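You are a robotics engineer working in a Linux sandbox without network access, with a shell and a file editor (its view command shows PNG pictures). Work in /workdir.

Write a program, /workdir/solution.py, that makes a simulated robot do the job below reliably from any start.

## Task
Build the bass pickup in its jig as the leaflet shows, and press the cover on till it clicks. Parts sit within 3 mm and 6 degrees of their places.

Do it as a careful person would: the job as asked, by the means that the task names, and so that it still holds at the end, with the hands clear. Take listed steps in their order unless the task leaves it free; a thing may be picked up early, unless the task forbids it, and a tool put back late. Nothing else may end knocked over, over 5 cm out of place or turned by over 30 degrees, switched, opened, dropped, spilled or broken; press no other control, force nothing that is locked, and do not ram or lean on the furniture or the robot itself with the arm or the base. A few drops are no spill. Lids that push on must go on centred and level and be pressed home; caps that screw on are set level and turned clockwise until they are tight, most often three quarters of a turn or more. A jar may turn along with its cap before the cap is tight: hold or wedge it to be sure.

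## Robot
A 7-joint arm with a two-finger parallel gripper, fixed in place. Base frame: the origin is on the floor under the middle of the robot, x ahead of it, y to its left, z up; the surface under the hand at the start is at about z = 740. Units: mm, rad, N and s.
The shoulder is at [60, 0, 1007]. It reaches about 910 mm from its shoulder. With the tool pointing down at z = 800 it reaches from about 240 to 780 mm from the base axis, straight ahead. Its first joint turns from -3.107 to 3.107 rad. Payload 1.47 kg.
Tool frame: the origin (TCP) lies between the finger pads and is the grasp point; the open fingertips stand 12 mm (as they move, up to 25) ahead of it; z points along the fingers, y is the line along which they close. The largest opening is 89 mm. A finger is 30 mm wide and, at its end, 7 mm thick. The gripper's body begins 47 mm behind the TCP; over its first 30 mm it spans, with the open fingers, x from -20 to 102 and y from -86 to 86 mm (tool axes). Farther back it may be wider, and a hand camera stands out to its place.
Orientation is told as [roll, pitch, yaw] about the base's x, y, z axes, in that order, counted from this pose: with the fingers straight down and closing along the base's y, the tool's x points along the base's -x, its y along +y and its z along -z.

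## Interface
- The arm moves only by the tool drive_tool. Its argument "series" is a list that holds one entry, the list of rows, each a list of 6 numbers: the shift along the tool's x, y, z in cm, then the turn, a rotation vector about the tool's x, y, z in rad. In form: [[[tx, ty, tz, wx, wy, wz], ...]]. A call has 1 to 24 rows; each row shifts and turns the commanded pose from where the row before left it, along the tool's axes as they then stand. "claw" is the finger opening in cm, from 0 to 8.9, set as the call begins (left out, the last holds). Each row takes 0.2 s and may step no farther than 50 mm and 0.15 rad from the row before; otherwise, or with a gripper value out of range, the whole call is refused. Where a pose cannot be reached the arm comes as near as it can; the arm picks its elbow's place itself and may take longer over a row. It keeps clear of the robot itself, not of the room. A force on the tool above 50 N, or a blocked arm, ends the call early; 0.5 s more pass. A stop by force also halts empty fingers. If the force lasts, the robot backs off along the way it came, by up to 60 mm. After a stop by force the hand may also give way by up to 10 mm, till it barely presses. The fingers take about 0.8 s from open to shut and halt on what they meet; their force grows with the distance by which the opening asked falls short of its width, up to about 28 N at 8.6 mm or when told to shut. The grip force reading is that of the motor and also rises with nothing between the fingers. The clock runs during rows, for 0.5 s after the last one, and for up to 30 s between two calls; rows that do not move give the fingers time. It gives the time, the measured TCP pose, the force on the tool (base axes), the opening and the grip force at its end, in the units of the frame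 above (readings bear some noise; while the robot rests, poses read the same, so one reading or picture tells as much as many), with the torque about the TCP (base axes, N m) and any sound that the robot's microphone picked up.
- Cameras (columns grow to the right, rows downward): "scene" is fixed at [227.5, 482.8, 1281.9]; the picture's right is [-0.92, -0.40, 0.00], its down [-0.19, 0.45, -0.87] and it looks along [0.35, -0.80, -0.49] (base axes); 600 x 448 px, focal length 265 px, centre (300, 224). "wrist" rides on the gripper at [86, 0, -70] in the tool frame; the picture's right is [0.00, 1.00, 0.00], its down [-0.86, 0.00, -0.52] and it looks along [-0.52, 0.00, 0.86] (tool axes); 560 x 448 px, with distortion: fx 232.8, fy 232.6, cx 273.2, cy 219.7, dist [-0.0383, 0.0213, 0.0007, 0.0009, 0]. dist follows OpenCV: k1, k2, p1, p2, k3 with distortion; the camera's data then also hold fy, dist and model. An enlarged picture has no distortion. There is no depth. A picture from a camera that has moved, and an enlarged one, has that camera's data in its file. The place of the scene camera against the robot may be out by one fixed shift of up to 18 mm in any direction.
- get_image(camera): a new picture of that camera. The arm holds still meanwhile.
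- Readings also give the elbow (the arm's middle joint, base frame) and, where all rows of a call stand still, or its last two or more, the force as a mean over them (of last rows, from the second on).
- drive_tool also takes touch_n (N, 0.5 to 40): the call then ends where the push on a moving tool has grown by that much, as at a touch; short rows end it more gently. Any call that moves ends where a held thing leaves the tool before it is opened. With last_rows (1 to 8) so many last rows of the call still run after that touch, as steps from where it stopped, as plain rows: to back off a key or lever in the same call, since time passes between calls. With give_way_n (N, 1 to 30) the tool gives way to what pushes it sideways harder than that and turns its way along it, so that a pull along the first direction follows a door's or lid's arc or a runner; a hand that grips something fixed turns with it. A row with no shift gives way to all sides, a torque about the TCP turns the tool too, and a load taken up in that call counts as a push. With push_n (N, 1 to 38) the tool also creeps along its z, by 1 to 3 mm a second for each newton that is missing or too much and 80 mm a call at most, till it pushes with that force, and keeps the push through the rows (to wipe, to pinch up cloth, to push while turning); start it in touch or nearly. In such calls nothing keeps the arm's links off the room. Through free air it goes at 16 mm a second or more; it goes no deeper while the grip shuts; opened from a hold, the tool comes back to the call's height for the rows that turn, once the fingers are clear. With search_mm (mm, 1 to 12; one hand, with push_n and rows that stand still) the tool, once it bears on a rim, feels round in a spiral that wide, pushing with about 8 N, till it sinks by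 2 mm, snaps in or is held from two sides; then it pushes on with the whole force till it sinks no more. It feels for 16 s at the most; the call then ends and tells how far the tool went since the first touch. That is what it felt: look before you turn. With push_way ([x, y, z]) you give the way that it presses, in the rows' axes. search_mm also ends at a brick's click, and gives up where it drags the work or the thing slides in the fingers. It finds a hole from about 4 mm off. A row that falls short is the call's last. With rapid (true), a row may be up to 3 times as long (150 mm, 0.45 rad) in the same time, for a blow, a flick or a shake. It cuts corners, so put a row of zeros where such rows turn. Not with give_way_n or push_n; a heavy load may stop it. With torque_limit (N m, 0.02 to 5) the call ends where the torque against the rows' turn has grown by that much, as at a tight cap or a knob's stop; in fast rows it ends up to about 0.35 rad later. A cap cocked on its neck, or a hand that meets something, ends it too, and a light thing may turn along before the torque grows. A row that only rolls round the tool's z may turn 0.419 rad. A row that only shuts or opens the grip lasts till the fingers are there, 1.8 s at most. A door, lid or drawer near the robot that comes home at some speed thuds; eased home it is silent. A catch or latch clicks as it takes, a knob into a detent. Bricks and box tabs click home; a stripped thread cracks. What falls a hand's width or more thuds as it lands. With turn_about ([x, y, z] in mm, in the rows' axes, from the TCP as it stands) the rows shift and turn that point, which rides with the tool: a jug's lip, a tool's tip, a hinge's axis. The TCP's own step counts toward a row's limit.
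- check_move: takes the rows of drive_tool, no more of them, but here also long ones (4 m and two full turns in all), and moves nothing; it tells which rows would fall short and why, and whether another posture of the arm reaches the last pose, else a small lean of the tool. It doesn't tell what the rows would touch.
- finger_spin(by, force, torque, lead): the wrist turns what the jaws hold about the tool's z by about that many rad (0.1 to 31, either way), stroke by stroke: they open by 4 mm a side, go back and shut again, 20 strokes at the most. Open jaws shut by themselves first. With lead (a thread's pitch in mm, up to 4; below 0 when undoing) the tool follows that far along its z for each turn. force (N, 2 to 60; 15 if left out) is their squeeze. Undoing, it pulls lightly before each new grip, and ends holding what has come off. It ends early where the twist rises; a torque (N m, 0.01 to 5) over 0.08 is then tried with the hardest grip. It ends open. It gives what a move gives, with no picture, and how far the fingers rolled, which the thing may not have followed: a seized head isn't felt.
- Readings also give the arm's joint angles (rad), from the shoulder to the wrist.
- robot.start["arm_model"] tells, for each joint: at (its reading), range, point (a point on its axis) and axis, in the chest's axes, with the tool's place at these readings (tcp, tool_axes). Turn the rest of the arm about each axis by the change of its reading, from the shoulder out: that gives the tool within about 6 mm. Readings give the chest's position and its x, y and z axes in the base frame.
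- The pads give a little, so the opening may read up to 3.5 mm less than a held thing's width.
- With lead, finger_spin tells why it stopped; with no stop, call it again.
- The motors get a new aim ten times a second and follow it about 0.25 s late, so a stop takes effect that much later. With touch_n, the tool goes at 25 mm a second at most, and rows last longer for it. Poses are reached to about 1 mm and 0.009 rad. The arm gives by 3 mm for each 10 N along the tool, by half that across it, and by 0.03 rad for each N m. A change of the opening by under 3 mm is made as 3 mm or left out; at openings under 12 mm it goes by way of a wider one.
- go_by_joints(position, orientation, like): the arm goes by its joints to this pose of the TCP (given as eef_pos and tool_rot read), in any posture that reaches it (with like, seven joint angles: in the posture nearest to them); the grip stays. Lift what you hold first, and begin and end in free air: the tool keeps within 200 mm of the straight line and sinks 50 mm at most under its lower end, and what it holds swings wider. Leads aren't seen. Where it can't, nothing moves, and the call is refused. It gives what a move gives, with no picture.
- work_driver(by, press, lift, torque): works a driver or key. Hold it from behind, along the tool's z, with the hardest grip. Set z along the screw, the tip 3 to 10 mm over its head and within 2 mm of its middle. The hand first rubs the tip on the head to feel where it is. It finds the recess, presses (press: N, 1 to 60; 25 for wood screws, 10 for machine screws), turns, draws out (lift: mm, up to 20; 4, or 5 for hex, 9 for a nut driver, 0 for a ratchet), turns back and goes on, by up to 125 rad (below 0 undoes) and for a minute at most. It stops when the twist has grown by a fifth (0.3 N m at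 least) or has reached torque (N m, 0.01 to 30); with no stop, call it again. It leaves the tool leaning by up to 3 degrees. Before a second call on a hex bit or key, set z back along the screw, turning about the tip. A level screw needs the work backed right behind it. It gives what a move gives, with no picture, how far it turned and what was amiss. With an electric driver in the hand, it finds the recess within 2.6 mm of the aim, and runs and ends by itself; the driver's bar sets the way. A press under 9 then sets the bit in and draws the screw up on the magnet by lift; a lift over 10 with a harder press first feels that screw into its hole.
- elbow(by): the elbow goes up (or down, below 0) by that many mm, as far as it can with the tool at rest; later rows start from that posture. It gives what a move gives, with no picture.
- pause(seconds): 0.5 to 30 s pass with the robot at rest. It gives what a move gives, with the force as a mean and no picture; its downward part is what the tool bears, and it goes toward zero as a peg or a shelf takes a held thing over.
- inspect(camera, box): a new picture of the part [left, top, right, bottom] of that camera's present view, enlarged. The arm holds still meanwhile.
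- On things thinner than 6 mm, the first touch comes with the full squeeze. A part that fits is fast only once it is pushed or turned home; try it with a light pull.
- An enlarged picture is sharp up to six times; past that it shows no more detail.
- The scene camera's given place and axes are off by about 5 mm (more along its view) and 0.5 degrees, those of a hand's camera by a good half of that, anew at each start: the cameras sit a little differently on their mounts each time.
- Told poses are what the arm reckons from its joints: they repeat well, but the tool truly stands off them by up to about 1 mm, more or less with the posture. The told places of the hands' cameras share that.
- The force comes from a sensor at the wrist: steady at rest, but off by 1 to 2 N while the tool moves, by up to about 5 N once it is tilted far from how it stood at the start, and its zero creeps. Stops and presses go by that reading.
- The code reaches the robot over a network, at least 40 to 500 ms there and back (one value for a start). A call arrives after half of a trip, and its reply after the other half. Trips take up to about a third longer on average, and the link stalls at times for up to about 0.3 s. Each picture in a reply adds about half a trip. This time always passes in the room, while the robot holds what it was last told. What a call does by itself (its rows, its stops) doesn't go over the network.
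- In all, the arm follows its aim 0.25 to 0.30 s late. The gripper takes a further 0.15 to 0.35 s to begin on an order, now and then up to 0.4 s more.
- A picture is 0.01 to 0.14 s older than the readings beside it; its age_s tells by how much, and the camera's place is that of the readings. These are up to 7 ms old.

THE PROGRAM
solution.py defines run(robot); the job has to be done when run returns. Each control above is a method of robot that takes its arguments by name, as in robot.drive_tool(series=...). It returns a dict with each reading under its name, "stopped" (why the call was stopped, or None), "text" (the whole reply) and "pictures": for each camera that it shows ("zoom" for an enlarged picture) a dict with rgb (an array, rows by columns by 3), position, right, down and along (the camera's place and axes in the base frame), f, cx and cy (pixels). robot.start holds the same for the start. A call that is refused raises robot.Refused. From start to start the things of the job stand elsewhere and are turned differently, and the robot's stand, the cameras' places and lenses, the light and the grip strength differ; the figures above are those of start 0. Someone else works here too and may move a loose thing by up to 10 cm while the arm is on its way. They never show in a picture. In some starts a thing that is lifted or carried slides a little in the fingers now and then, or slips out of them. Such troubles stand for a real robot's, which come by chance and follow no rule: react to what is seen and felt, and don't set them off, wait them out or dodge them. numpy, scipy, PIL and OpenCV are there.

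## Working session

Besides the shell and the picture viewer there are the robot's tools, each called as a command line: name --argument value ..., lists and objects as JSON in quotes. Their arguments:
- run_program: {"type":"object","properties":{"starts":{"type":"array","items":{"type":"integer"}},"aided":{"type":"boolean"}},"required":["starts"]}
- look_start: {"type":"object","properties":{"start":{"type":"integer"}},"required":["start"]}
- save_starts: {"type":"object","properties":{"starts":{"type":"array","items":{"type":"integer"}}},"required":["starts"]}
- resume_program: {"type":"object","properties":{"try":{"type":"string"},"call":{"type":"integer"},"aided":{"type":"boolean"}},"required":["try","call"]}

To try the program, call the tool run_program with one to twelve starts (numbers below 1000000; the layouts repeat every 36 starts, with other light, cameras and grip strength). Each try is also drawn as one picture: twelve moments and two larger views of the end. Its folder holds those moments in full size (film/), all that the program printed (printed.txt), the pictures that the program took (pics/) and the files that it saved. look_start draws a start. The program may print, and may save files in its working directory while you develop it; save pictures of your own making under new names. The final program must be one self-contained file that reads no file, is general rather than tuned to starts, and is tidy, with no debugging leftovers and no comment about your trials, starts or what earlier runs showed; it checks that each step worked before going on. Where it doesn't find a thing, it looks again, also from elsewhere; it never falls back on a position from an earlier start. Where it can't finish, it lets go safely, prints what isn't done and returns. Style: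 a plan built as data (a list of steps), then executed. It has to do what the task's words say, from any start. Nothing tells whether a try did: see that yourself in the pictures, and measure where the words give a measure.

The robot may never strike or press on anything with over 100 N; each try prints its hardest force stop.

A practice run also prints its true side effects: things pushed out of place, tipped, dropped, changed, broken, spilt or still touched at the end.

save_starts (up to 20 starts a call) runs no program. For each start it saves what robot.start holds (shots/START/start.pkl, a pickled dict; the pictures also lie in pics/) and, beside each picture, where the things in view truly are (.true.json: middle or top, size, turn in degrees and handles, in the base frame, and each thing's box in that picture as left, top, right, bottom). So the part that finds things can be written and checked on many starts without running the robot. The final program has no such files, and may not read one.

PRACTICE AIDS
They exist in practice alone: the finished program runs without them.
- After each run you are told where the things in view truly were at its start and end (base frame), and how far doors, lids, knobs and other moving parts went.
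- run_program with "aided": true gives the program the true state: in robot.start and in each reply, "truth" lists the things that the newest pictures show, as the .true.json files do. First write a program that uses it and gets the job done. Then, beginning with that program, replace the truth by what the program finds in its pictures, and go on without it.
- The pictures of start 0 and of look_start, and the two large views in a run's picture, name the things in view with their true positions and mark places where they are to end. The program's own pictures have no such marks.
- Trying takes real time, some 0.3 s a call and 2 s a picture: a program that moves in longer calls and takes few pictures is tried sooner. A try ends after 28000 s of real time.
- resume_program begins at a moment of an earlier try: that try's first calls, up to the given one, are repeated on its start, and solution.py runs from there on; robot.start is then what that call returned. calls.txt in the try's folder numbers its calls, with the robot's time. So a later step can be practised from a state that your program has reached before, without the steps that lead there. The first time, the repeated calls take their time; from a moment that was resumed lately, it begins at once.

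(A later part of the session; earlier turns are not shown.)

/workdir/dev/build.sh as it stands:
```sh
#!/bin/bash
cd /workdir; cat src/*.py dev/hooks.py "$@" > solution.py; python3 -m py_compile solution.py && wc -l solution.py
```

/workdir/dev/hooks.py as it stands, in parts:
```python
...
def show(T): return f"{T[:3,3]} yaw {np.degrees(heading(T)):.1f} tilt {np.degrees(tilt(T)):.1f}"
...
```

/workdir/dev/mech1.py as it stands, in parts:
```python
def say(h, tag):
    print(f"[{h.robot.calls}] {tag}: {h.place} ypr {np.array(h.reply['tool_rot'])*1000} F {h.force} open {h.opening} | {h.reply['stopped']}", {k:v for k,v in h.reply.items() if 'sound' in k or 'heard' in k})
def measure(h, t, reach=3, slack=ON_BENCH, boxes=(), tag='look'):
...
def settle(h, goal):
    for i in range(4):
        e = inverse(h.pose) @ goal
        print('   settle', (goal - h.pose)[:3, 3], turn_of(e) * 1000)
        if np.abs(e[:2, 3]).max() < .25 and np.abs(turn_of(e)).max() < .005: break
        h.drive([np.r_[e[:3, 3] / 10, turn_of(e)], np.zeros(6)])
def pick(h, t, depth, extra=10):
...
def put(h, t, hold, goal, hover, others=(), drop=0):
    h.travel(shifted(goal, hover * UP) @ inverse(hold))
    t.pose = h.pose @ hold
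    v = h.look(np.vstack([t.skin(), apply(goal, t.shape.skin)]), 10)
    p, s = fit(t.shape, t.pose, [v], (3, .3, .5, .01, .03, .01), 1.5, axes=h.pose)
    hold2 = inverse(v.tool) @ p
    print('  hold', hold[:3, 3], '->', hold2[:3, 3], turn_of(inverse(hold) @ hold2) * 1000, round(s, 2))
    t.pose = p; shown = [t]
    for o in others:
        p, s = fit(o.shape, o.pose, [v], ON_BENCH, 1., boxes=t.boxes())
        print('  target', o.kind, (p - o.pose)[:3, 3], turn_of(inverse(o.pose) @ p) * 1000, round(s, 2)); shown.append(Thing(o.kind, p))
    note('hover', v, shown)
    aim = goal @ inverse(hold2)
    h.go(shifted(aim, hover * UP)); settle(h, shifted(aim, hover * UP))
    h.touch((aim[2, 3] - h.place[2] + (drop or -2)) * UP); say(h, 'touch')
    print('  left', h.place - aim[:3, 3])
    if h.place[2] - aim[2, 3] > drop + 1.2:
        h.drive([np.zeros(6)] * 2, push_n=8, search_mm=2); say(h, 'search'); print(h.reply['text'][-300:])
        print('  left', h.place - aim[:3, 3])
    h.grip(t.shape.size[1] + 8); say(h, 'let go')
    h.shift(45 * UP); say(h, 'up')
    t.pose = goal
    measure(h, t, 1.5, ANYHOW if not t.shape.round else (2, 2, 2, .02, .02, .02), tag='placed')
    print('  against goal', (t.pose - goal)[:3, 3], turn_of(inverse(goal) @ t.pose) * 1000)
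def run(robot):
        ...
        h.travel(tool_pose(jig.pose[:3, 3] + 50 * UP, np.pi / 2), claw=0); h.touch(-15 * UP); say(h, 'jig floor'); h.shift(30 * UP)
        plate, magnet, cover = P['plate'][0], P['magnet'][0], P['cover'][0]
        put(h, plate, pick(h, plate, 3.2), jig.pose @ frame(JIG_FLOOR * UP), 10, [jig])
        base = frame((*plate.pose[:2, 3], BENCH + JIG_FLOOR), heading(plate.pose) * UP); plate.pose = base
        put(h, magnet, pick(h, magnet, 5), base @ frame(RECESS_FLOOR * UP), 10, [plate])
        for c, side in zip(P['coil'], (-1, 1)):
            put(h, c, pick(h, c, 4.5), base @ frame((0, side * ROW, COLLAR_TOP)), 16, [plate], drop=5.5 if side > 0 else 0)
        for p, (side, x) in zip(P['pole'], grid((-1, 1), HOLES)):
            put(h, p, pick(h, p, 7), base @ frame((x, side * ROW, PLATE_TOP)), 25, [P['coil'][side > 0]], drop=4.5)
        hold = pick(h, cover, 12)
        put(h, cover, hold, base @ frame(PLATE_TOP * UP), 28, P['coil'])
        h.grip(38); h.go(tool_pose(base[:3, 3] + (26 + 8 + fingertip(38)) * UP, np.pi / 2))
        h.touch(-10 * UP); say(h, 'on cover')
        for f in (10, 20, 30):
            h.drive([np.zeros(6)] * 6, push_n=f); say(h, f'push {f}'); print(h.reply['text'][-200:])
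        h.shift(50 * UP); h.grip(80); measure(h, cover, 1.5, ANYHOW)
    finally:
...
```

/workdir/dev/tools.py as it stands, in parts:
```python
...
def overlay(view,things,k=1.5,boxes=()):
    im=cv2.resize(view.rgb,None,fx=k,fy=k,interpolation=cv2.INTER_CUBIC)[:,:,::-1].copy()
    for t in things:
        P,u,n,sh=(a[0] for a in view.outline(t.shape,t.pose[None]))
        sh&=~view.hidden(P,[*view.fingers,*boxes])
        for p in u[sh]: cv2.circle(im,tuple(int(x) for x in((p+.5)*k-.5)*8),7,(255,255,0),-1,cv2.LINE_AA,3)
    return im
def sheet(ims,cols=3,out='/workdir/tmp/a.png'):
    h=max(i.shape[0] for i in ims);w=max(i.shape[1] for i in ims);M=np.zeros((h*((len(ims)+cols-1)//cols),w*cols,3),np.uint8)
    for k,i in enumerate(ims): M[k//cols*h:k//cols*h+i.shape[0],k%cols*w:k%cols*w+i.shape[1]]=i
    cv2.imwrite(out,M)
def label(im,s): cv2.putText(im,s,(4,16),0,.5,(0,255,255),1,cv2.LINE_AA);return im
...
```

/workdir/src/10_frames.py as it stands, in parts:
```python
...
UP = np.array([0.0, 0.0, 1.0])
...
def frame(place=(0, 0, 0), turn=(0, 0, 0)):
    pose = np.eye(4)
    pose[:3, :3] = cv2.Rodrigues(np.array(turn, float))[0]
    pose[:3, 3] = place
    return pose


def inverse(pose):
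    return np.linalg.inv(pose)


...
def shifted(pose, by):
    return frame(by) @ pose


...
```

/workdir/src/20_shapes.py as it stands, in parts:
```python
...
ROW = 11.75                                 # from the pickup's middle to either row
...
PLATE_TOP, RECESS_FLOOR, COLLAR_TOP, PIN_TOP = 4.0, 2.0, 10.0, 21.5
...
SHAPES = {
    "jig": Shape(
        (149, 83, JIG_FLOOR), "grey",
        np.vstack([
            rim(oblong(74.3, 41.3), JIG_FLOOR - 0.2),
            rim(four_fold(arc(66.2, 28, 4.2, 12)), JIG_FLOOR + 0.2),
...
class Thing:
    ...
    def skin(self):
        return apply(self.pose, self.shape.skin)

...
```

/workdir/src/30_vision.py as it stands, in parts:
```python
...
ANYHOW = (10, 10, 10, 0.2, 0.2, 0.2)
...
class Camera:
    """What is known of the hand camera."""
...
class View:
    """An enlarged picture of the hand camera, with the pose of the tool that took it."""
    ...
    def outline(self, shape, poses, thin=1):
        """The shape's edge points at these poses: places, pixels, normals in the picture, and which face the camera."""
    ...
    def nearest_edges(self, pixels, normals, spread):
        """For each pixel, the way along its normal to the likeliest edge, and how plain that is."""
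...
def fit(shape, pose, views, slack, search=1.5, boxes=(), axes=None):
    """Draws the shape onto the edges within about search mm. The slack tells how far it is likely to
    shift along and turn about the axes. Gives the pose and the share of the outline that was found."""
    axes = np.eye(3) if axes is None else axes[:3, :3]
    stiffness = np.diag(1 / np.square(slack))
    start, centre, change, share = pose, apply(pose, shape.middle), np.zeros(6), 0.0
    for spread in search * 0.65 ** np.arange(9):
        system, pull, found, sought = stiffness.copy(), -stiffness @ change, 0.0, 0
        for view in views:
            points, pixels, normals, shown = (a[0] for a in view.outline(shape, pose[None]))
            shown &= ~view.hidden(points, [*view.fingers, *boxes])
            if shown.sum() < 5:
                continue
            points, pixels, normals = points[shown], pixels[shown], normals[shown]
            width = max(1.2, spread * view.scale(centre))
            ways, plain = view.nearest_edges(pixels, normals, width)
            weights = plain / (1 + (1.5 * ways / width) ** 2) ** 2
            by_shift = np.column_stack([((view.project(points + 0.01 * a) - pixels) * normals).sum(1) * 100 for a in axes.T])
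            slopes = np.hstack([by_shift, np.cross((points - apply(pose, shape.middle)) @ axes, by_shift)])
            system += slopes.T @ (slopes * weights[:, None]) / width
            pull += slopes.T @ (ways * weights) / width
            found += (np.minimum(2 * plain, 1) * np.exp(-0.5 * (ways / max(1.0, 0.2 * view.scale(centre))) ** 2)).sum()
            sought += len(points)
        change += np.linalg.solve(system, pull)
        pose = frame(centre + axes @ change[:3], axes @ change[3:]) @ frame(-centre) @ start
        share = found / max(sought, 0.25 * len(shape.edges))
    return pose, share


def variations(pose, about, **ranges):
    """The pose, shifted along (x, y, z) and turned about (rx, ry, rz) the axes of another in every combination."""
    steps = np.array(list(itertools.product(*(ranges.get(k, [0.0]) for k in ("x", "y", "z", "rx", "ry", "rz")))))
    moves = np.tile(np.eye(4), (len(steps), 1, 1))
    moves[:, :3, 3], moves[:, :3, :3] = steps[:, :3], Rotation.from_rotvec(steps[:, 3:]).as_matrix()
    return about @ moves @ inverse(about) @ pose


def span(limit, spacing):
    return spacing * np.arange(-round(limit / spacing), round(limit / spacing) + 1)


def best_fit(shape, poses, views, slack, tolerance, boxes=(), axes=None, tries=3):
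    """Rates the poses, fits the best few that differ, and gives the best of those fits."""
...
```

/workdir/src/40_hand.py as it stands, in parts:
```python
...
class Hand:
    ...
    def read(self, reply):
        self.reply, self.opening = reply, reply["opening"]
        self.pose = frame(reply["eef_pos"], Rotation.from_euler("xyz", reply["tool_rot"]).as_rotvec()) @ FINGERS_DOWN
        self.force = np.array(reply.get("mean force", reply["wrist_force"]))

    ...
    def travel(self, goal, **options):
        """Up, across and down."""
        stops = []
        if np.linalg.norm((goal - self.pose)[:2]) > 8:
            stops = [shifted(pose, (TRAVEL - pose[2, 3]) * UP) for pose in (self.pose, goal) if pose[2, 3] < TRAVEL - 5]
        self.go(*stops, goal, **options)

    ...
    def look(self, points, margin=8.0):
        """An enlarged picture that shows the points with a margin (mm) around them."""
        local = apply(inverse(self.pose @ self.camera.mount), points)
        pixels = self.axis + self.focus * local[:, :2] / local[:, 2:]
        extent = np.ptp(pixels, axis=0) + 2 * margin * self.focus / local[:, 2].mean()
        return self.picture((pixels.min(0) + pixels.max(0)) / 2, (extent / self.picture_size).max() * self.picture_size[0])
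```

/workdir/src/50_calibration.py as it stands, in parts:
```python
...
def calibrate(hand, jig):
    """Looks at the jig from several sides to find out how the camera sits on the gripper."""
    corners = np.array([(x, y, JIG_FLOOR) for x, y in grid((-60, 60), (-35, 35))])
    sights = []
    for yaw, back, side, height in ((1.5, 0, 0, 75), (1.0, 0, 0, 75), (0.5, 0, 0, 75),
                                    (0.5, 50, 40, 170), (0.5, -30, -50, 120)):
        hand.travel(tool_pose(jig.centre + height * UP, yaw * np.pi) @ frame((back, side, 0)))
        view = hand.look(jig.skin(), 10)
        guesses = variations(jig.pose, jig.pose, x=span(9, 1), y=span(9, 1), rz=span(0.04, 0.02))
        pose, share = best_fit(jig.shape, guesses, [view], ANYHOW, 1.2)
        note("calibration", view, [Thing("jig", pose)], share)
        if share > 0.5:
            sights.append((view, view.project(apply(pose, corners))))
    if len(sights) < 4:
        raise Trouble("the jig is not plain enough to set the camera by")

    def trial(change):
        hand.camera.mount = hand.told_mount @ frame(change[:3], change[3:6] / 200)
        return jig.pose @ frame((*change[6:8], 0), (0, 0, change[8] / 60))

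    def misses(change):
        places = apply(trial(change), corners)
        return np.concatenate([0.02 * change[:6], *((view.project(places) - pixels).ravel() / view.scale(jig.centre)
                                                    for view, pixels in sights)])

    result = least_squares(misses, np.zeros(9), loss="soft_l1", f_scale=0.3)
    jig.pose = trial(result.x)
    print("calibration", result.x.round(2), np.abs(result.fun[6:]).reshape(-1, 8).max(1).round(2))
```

```bash
cd /workdir && cat runs/009_start6/printed.txt | cut -c1-230; cat > dev/view.py <<'E'
import sys; sys.path.insert(0,'/workdir')
from dev.tools import *
def load(run):
    L=pickle.load(open(glob.glob(f'/workdir/runs/{run}*/log.pkl')[0],'rb'))
    for e in L:
        v=View(dict(rgb=cv2.imdecode(e['png'],1),f=e['f'],cx=e['axis'][0],cy=e['axis'][1]),e['tool'],89,Camera(e['mount'],e['tint']));v.fingers=e['fingers'];e['view']=v
        e['things']=[Thing(*t) for t in e['things']]
    return L
if __name__=='__main__':
    L=load(sys.argv[1])
    if len(sys.argv)==2:
        print(' | '.join(f"{i} {e['tag']} {e['things'][0].kind if e['things'] else ''} {'' if e['share'] is None else round(e['share'],2)}" for i,e in enumerate(L)))
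    else:
        idx=[]
        for a in sys.argv[2].split(','):
            idx+=list(range(int(a.split('-')[0]),min(len(L),int(a.split('-')[-1])+1)))
        k=float(sys.argv[3]) if len(sys.argv)>3 else 1.0; plain=len(sys.argv)>4
        sheet([label(overlay(L[i]['view'],[] if plain else L[i]['things'],k),f"{i} {L[i]['tag']} {'' if L[i]['share'] is None else round(L[i]['share'],2)}") for i in idx],min(len(idx),max(1,int(3.2/k))))
E
python3 dev/view.py 009; python3 dev/view.py 009 4,6,7,9,10,11,12,13,14
```

```text
{'jig': 0, 'plate': 1, 'magnet': 1, 'coil': 2, 'cover': 1, 'pole': 8, 'stand': 1, 'rest': 1}
calibration [ 0.48 -0.71 -4.15  1.11 -3.13  3.93 -0.32 -0.56 -1.35] [1.65 2.59 2.65 0.63 2.41]
jig [546.56 -51.32 740.  ] yaw 88.7 tilt 0.0
[21] jig floor: [546.8 -50.8 780.1] ypr [  -2.   -4. 1572.] F [-0.1  0.2  0.6] open 0.0 | stopped in row 10: the force on the tool changed by as much as was asked; the commanded pose now lies on the row's line, as far along as the
  look plate [ 365.57 -179.22  739.68] yaw 10.6 tilt 0.1 0.5
[26] down: [ 365.6 -179.5  762.4] ypr [ -2.   7. 190.] F [ 0.  -0.1  0.4] open 64.4 | None {}
[27] grip: [ 365.5 -178.3  762.7] ypr [ -4.   6. 190.] F [0.11 0.04 0.38] open 54.0 | None {}
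[28] lift: [ 365.7 -178.9  802.3] ypr [ -3.   7. 190.] F [ 0.3  0.1 -0.3] open 54.0 | None {}
  hold [-0.03  0.   23.02] -> [-0.31 -1.68 23.16] [ 3.22 11.91 -8.91] 0.49
  target jig [ 0.16  0.6  -0.06] [-0.16  0.31 -2.6 ] 0.41
   settle [-0.31  0.22  0.35] [ 3.25 -1.9  -2.17]
   settle [-0.51  0.22 -0.45] [-3.75  2.09 -2.19]
   settle [ 0.89 -0.38 -0.45] [ 3.35 -1.89  6.83]
   settle [-0.21  0.22 -0.25] [-3.75  2.09 -2.19]
[35] touch: [545.2 -52.2 782.6] ypr [  -7.  -14. 1555.] F [0.2 0.1 0.3] open 54.0 | stopped in row 6: the force on the tool changed by as much as was asked; the commanded pose now lies on the row's line, as far along as the tool g
  left [ 0.41 -0.32  3.45]
[36] search: [546.6 -51.5 778.6] ypr [  -4.    0. 1560.] F [ 1.88 -1.12  7.46] open 54.0 | None {}
-0.342, 0.375, 0.237, 2.166, -0.15, 0.611, 1.585]
elbow: [210.2, -40.0, 1261.1]
joints allow a turn about the tool's z of: [2.269, -5.236]
the tool went since the first touch: [0.7, 0.8, -3.7]
chest position: [-0.2, -0.1, 1007.0]
chest axes: [[1.0, 0.0, 0.0003], [0.0, 1.0, 0.0], [-0.0003, 0.0, 1.0]]
  left [ 1.81  0.38 -0.55]
[37] let go: [546.5 -51.4 778.7] ypr [  -4.    0. 1560.] F [ 0.23 -0.06  0.36] open 62.0 | None {}
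[38] up: [545.2 -51.  818.7] ypr [   3.    2. 1552.] F [0.3 0.  0. ] open 62.0 | None {}
  placed plate [545.65 -48.52 753.96] yaw 88.2 tilt 0.7 0.64
  against goal [-0.91  2.8  -2.04] [ -1.96 -12.2   -8.26]
  look magnet [418.24  51.7  739.93] yaw -107.8 tilt 0.0 0.69
[43] down: [418.4  52.1 768. ] ypr [   3.    0. 1255.] F [0.3 0.  0. ] open 22.0 | None {}
[44] grip: [418.2  52.1 767.9] ypr [   3.    0. 1255.] F [0.29 0.02 0.05] open 12.0 | None {}
[45] lift: [417.8  52.  808.1] ypr [   3.    0. 1255.] F [ 0.4  0.1 -0.6] open 12.0 | None {}
  hold [ 0.37  0.   27.97] -> [ 1.1  -1.25 27.93] [ -1.94  40.27 -10.69] 0.65
  target plate [-0.42 -0.67 -0.14] [ 0.08 -0.3  12.82] 0.42
   settle [-0.55 -0.02  0.26] [ 1.25 -2.27 -0.66]
   settle [ 0.65 -0.52  0.26] [ 0.33 -1.28  1.34]
   settle [-0.75 -0.02 -0.64] [ 2.33 -1.28  1.34]
   settle [0.55 0.28 0.36] [-6.67  1.73  1.34]
[53] touch: [544.7 -48.7 788.7] ypr [   3.  -39. 1552.] F [ 0.2 -0.1  0.5] open 12.0 | stopped in row 8: the force on the tool changed by as much as was asked; the commanded pose now lies on the row's line, as far along as the too
  left [ 0.25 -0.18  2.74]
[54] search: [546.1 -49.7 785.5] ypr [  -7.  -28. 1590.] F [ 1.38 -1.92  7.28] open 12.0 | None {}
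es: [-0.349, 0.356, 0.241, 2.171, -0.094, 0.623, 1.504]
elbow: [205.0, -40.0, 1263.9]
joints allow a turn about the tool's z of: [2.269, -5.236]
the tool went since the first touch: [0.4, -0.9, -2.9]
chest position: [-0.0, -0.1, 1007.0]
chest axes: [[1.0, 0.0, 0.0], [0.0, 1.0, 0.0], [0.0, 0.0, 1.0]]
  left [ 1.65 -1.18 -0.46]
[55] let go: [546.2 -49.7 785.5] ypr [  -9.  -28. 1590.] F [ 0.41  0.02 -0.02] open 20.0 | None {}
[56] up: [541.7 -48.6 825.1] ypr [   3.  -33. 1580.] F [ 0.2 -0.2  0. ] open 20.0 | None {}
  placed magnet [544.93 -48.13 754.33] yaw 88.6 tilt 0.5 0.95
  against goal [-0.73  0.39 -3.67] [1.44 8.88 7.18]
  look coil [ 601.54 -292.65  739.71] yaw 67.1 tilt 0.0 0.44
[61] down: [ 601.7 -292.6  773.4] ypr [   2.    0. 1169.] F [ 0.   0.1 -0.1] open 32.0 | None {}
[62] grip: [ 601.8 -292.5  773.4] ypr [   2.    0. 1169.] F [0.13 0.08 0.07] open 22.0 | None {}
[63] lift: [ 601.  -292.7  813.1] ypr [   4.    0. 1169.] F [ 0.   0.1 -0.6] open 22.0 | None {}
  hold [ 0.24  0.   33.69] -> [-0.27 -1.29 33.71] [-3.41 27.29 -2.9 ] 0.56
  target plate [ 0.51 -0.17 -0.28] [-0.65 -0.48  2.32] 0.72
   settle [-0.81 -0.14 -0.01] [ 1.58 -1.28 -1.86]
   settle [ 0.39  0.56 -0.31] [ 1.58 -1.28 -1.86]
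   settle [-0.01  0.36 -0.11] [-5.36  2.71  0.15]
   settle [-0.11  0.16  0.19] [ 1.58 -1.28 -1.86]
[70] touch: [556.9 -49.4 811.6] ypr [   5.  -24. 1541.] F [ 0.2 -0.1  0.4] open 22.0 | stopped in row 5: the force on the tool changed by as much as was asked; the commanded pose now lies on the row's line, as far along as the too
  left [ 0.71  0.64 11.91]
[71] search: [559.  -50.8 799.4] ypr [  -3.   -2. 1555.] F [-0.1   0.08  6.06] open 22.0 | stopped in row 2: it sank and bears again, or is held from two sides; the commanded pose is now the measured one {}
e tool's z of: [2.269, -5.236]
the tool went since the first touch: [2.0, -1.2, -12.1]
chest position: [-0.0, -0.1, 1007.0]
chest axes: [[1.0, 0.0, 0.0], [0.0, 1.0, 0.0], [0.0, 0.0, 1.0]]
stopped in row 2: it sank and bears again, or is held from two sides; the commanded pose is now the measured one
  left [ 2.81 -0.76 -0.29]
[72] let go: [559.  -50.8 799.5] ypr [  -3.   -2. 1555.] F [0.14 0.14 0.08] open 31.2 | None {}
[73] up: [559.2 -51.4 844.3] ypr [  -3.   -2. 1555.] F [ 0.2 -0.2  0.2] open 31.2 | None {}
  placed coil [558.6  -48.81 763.02] yaw 88.2 tilt 0.7 0.88
  against goal [ 1.2   0.07 -2.98] [ 1.5  11.84 -1.  ]
  look coil [ 674.32 -283.34  739.81] yaw -88.2 tilt 0.0 0.49
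[78] down: [ 673.9 -283.2  775. ] ypr [   0.   -2. 1608.] F [0. 0. 0.] open 31.2 | None {}
[79] grip: [ 673.8 -283.4  775.2] ypr [  -2.    2. 1607.] F [0.08 0.1  0.43] open 22.0 | None {}
[80] lift: [ 673.9 -283.3  814.5] ypr [  -2.    3. 1607.] F [ 0.  -0.1 -0.6] open 22.0 | None {}
Traceback (most recent call last):
  File "solution.py", line 717, in run
    put(h, c, pick(h, c, 4.5), base @ frame((0, side * ROW, COLLAR_TOP)), 16, [plate], drop=5.5 if side > 0 else 0)
    ~~~^^^^^^^^^^^^^^^^^^^^^^^^^^^^^^^^^^^^^^^^^^^^^^^^^^^^^^^^^^^^^^^^^^^^^^^^^^^^^^^^^^^^^^^^^^^^^^^^^^^^^^^^^^^^
  File "solution.py", line 676, in put
    h.travel(shifted(goal, hover * UP) @ inverse(hold))
    ~~~~~~~~^^^^^^^^^^^^^^^^^^^^^^^^^^^^^^^^^^^^^^^^^^^
  File "solution.py", line 555, in travel
    self.go(*stops, goal, **options)
    ~~~~~~~^^^^^^^^^^^^^^^^^^^^^^^^^
  File "solution.py", line 543, in go
    raise Trouble(f"the arm was stopped: {stopped}")
<run_path>.Trouble: the arm was stopped: stopped in row 11: the held thing left the tool; the commanded pose is now the measured one
0 calibration jig 0.72 | 1 calibration jig 0.65 | 2 calibration jig 0.62 | 3 calibration jig 0.72 | 4 calibration jig 0.63 | 5 look plate 0.5 | 6 hover plate  | 7 placed plate 0.64 | 8 look magnet 0.69 | 9 hover magnet  | 10 placed magnet 0.95 | 11 look coil 0.44 | 12 hover coil  | 13 placed coil 0.88 | 14 look coil 0.49
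```

View /workdir/tmp/a.png

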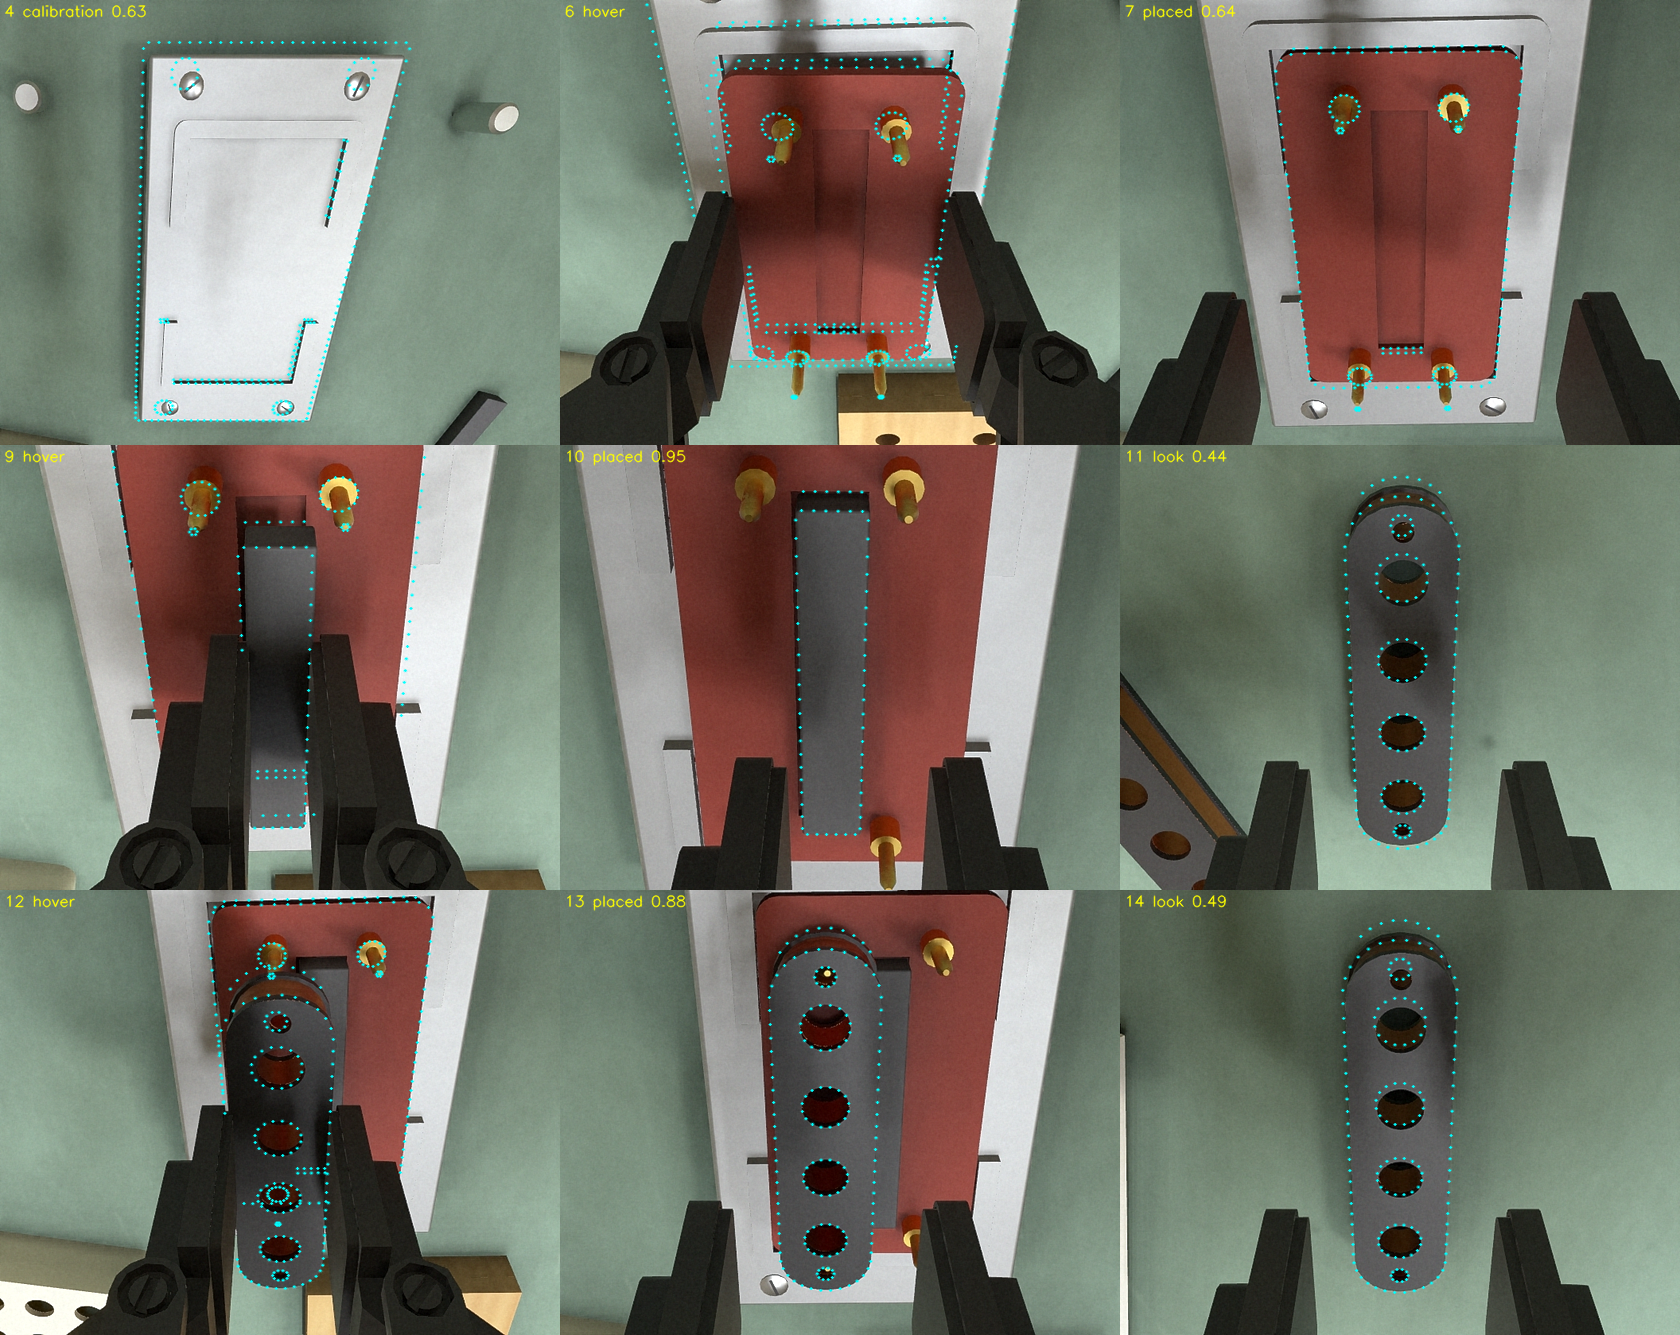

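```bash
cd /workdir && python3 dev/view.py 009 0-4 1.0; cat runs/009_start6/calls.txt | cut -c1-200 | tail -12
```

```text
70 146.8 s drive_tool
71 153.5 s drive_tool
72 154.9 s drive_tool
73 156.8 s drive_tool
74 156.9 s inspect
75 160.3 s drive_tool
76 160.4 s inspect
77 162.0 s drive_tool
78 166.2 s drive_tool
79 167.9 s drive_tool
80 169.8 s drive_tool
81 172.6 s drive_tool
```

View /workdir/tmp/a.png

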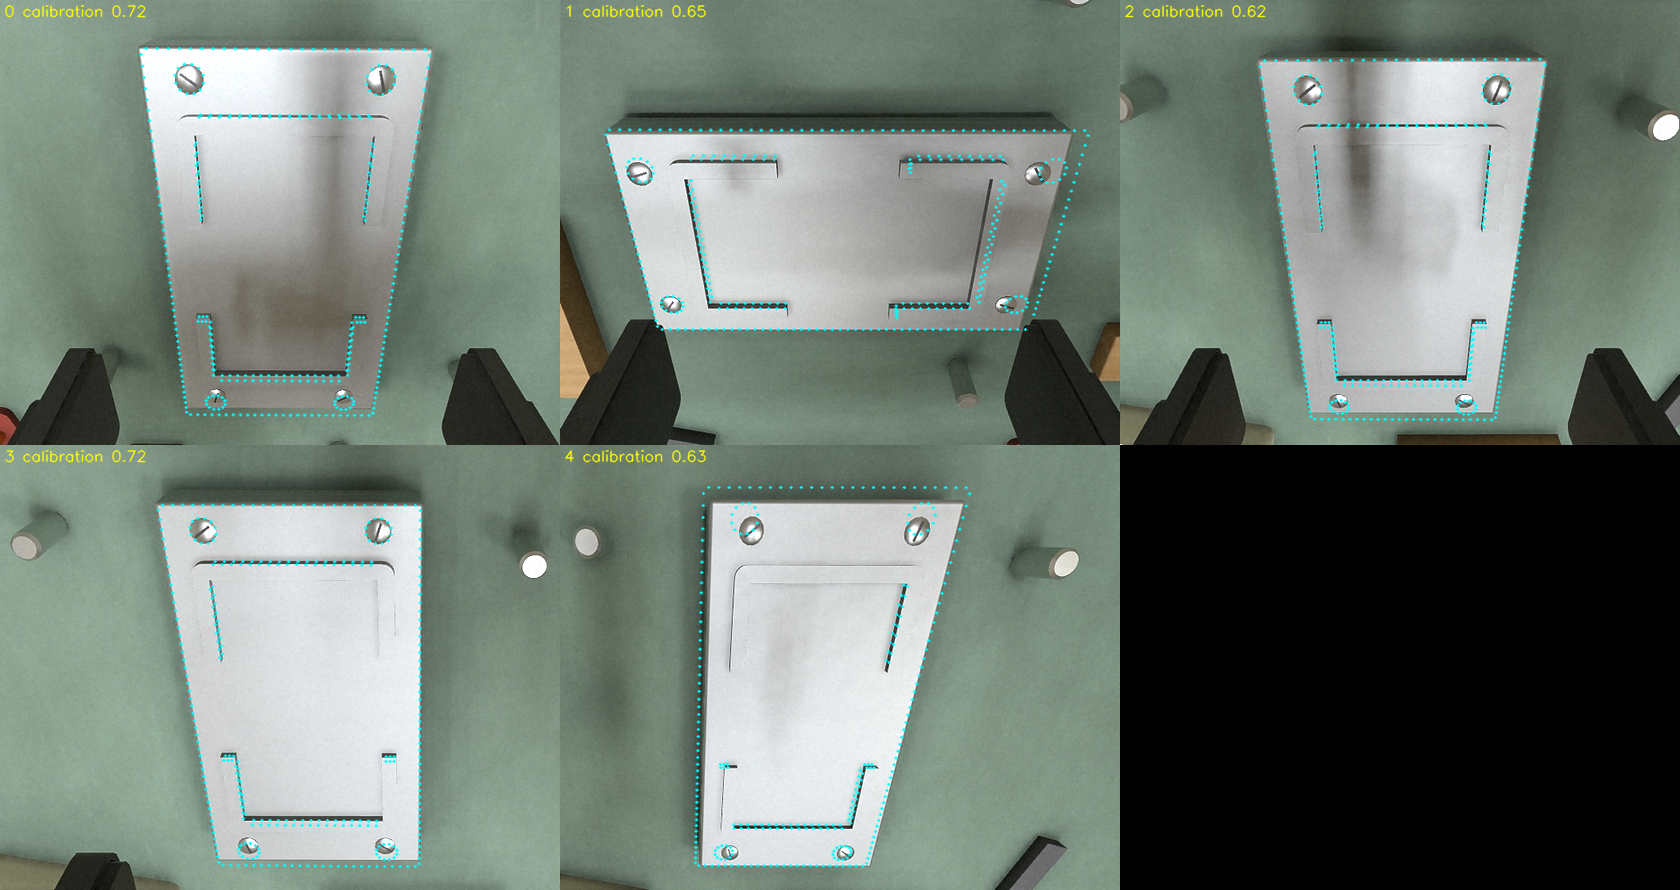

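```bash
cd /workdir && cat > tmp/t.py <<'E'
import sys; sys.path.insert(0,'/workdir')
from dev.view import *
import time
L=load('009')
ims=[]
for e in L[:5]:
    v=e['view'];J=frame((546,-51,740),np.pi/2*UP);t=time.time()
    g=variations(J,J,x=span(10,2),y=span(10,2),z=span(12,3),rz=span(.04,.02))
    p,s=best_fit(SHAPES['jig'],g,[v],ANYHOW,2.0)
    print(show(p),round(s,2),v.faint,round(time.time()-t,2), 'wrong',fit(SHAPES['jig'],shifted(p,(5,6,0)),[v],(.01,)*3+(1e-4,)*3,.3)[1])
    pts,px,n,sh=(a[0] for a in v.outline(SHAPES['jig'],p[None]))
    print(np.percentile(v.nearest_edges(px[sh],n[sh],1.2)[1],[5,25,50,75,95]),np.percentile(v.nearest_edges(px[sh]+(13,17),n[sh],1.2)[1],[5,25,50,75,95]))
    ims.append(overlay(v,[Thing('jig',p)],1))
sheet(ims)
E
python3 tmp/t.py
```

```text
[547.97 -54.92 734.67] yaw 90.0 tilt 0.5 0.85 2.846356 0.53 wrong 0.13175019247017503
[0.64 0.78 0.87 0.91 0.93] [0.   0.   0.08 0.22 0.6 ]
[540.88 -52.51 733.72] yaw 90.1 tilt 0.2 0.92 3.1434865 0.47 wrong 0.1314966917532159
[0.79 0.85 0.9  0.92 0.94] [0.   0.   0.05 0.25 0.82]
[543.71 -45.58 734.49] yaw 90.0 tilt 0.5 0.88 2.8935556 0.47 wrong 0.19122162199575676
[0.84 0.87 0.9  0.92 0.94] [0.   0.01 0.1  0.24 0.79]
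[543.34 -46.25 734.93] yaw 89.9 tilt 0.8 0.92 2.7706094 0.47 wrong 0.18604120456064574
[0.88 0.9  0.92 0.93 0.95] [0.   0.   0.07 0.21 0.72]
[543.53 -45.65 733.74] yaw 90.2 tilt 1.0 0.94 2.752842 0.44 wrong 0.1536854491064859
[0.91 0.92 0.93 0.94 0.95] [0.   0.   0.08 0.21 0.85]
```

View /workdir/tmp/a.png

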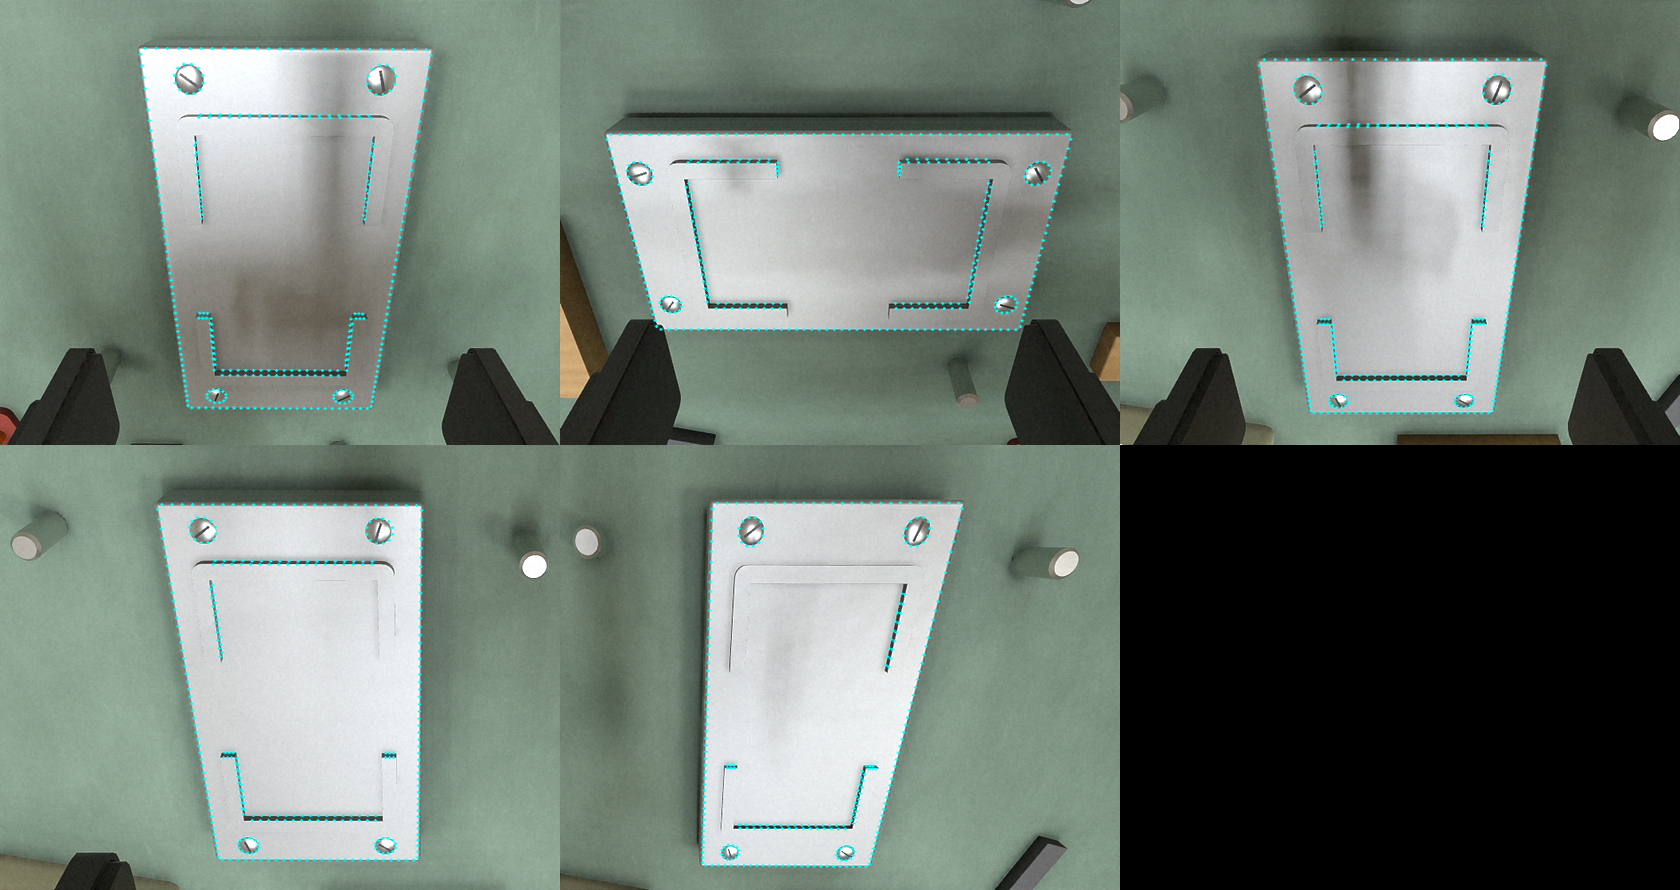

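```bash
cd /workdir && python3 - <<'E'
import re
def sub(f,a,b):
    s=open(f).read(); assert a in s,(f,a); open(f,'w').write(s.replace(a,b))
sub('src/30_vision.py',"np.minimum(2 * plain, 1) *","np.clip(3 * plain - 0.5, 0, 1) *")
sub('src/50_calibration.py',"""x=span(9, 1), y=span(9, 1), rz=span(0.04, 0.02))
        pose, share = best_fit(jig.shape, guesses, [view], ANYHOW, 1.2)""","""x=span(18, 2), y=span(18, 2), z=span(15, 3), rz=span(0.03, 0.03))
        pose, share = best_fit(jig.shape, guesses, [view], ANYHOW, 2.0)""")
sub('src/50_calibration.py',"hand.look(jig.skin(), 10)","hand.look(jig.skin(), 15)")
sub('src/50_calibration.py',"share > 0.5","share > 0.7")
sub('dev/mech1.py',"pick(h, c, 4.5), base @ frame((0, side * ROW, COLLAR_TOP)), 16, [plate], drop=5.5 if side > 0 else 0","pick(h, c, 6.5), base @ frame((0, side * ROW, COLLAR_TOP)), 16, [plate], drop=5.5 if side > 0 else 0")
sub('dev/mech1.py',"drop + 1.2","drop + 2")
sub('dev/mech1.py',"; print(h.reply['text'][-300:])","")
sub('dev/mech1.py',"range(4)","range(2)")
sub('dev/mech1.py',"drop=4.5","drop=2.5")
sub('dev/mech1.py',"{h.reply['stopped']}\"","{str(h.reply['stopped'])[:60]}\"")
sub('dev/mech1.py',"h.travel(shifted(goal, hover * UP) @ inverse(hold))","h.travel(shifted(goal, hover * UP) @ inverse(hold), stride=25)")
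E
dev/build.sh dev/mech1.py
```

```text
728 solution.py
```

run_program --starts '[6]' --aided true

```text
start 6: the program ran to its end; ended at 520 s after 232 calls; force stops 0; side effects: none; picture: runs/010_start6/film.png
truly, at the start (base frame, mm): pickup base plate middle [368.0, -178.0, 751.0], turned 12.0 degrees; ceramic bar magnet middle [419.0, 52.0, 744.0], turned -106.0 degrees; wound bass coil middle [603.0, -291.0, 746.0], turned 68.0 degrees; wound bass coil middle [675.0, -281.0, 746.0], turned -87.0 degrees; steel pole piece middle [469.0, -107.0, 751.0], turned 40.0 degrees; steel pole piece middle [715.0, -37.0, 751.0], turned -81.0 degrees; steel pole piece middle [630.0, -112.0, 751.0], turned -29.0 degrees; steel pole piece middle [691.0, 169.0, 751.0], turned -179.0 degrees; steel pole piece middle [374.0, -44.0, 751.0], turned 141.0 degrees; steel pole piece middle [578.0, -171.0, 751.0], turned 65.0 degrees; steel pole piece middle [314.0, 55.0, 751.0], turned 13.0 degrees; steel pole piece middle [696.0, -88.0, 751.0], turned 119.0 degrees; bass pickup cover middle [666.0, 68.0, 751.0], turned 167.0 degrees; plate rest middle [482.0, -210.0, 745.0], turned -90.0 degrees
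truly, at the end (base frame, mm): pickup base plate middle [373.0, -198.0, 751.0], turned 12.0 degrees; ceramic bar magnet middle [536.0, -50.0, 762.0], turned -91.0 degrees; wound bass coil middle [551.0, -46.0, 762.0], turned 90.0 degrees; wound bass coil middle [475.0, -47.0, 751.0], turned -90.0 degrees; steel pole piece middle [722.0, -132.0, 745.0], turned 164.0 degrees; steel pole piece middle [566.0, -66.0, 761.0], turned 179.0 degrees; steel pole piece middle [615.0, -19.0, 745.0], turned 130.0 degrees; steel pole piece middle [487.0, -79.0, 751.0], turned 13.0 degrees; steel pole piece middle [519.0, -61.0, 761.0], turned 90.0 degrees; steel pole piece middle [539.0, -42.0, 780.0], turned 16.0 degrees; steel pole piece middle [538.0, -24.0, 780.0], turned 117.0 degrees; bass pickup cover middle [553.0, -51.0, 776.0], turned 92.0 degrees; plate rest middle [482.0, -210.0, 745.0], turned -90.0 degrees; pole piece stand middle [507.0, 135.0, 748.0], turned -90.0 degrees; pickup leaflet middle [858.0, -106.0, 873.0], turned -97.0 degrees
79  1.39] [-20.28   0.23  -0.11]
  look cover [664.64  67.17 740.08] yaw 167.1 tilt 0.0 0.98
[211] down: [664.4  66.7 773.7] ypr [   5.    2. 2922.] F [0.2 0.1 0.4] open 62.4 | None {}
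[212] grip: [664.7  66.7 774. ] ypr [   7.    2. 2921.] F [0.1  0.16 1.67] open 52.4 | None {}
[213] lift: [664.3  67.1 813.1] ypr [   6.    1. 2922.] F [0.1 0.  0.1] open 52.4 | None {}
  hold [-0.23  0.   33.92] -> [ 1.26 -1.03 33.84] [-8.12 -2.2   0.45] 0.91
  target coil [-1.01  0.02 -0.  ] [-0.02  0.28 -4.88] 0.07
  target coil [ 0.34  1.34 -0.  ] [-0.09 -0.03  3.68] 0.06
   settle [ 0.47  0.48 -0.15] [-4.12  4.22 -2.41]
   settle [-0.43  0.28  0.15] [ 1.89  2.23 -2.41]
[219] touch: [545.2 -48.6 812. ] ypr [   2.    9. 1569.] F [0.1 0.3 0.7] open 52.4 | stopped in row 10: the force on the tool changed by as much  {}
  left [-0.17  0.42 18.15]
[220] search: [546.5 -48.9 800.6] ypr [  11.  -52. 1580.] F [-0.05 -0.16  4.68] open 52.4 | stopped in row 2: it sank and bears again, or is held from t {}
  left [1.13 0.12 6.75]
[221] let go: [546.3 -49.1 800.5] ypr [  10.  -54. 1578.] F [0.06 0.19 0.3 ] open 60.8 | None {}
[222] up: [546.2 -49.6 846. ] ypr [   9.  -54. 1580.] F [0.3 0.2 0.4] open 60.8 | None {}
  placed cover [542.95 -48.72 760.95] yaw 92.2 tilt 4.5 0.31
  against goal [-3.17  1.64  0.95] [ 77.24 -17.22  38.77]
[226] on cover: [546.5 -49.4 812.4] ypr [  -3.    2. 1571.] F [0.1 0.  0.8] open 37.6 | stopped in row 3: the force on the tool changed by as much a {}
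[227] push 10: [547.3 -50.  811.7] ypr [  -3.   -2. 1574.] F [-1.89  0.4   8.68] open 38.0 | None {}
49]
elbow: [195.0, -10.0, 1272.0]
joints allow a turn about the tool's z of: [2.269, -5.236]
chest position: [-0.2, -0.1, 1007.0]
chest axes: [[1.0, 0.0, 0.0002], [0.0, 1.0, 0.0], [-0.0002, 0.0, 1.0]]
[228] push 20: [549.3 -51.5 810.1] ypr [ -12.   -2. 1571.] F [-3.52 -0.41 17.08] open 41.2 | None {}
47]
elbow: [196.1, -11.0, 1272.0]
joints allow a turn about the tool's z of: [2.269, -5.236]
chest position: [-0.4, -0.1, 1007.0]
chest axes: [[1.0, 0.0, 0.0004], [0.0, 1.0, 0.0], [-0.0004, 0.0, 1.0]]
[229] push 30: [550.5 -51.4 812.2] ypr [ -12.   -7. 1574.] F [-2.58 -0.52 19.04] open 37.6 | stopped in row 2: the held thing left the tool; the commande {}
 -5.236]
chest position: [-0.0, -0.1, 1007.0]
chest axes: [[1.0, 0.0, 0.0], [0.0, 1.0, 0.0], [0.0, 0.0, 1.0]]
stopped in row 2: the held thing left the tool; the commanded pose is now the measured one
  look cover [541.59 -51.37 762.09] yaw 92.7 tilt 3.8 0.14
```

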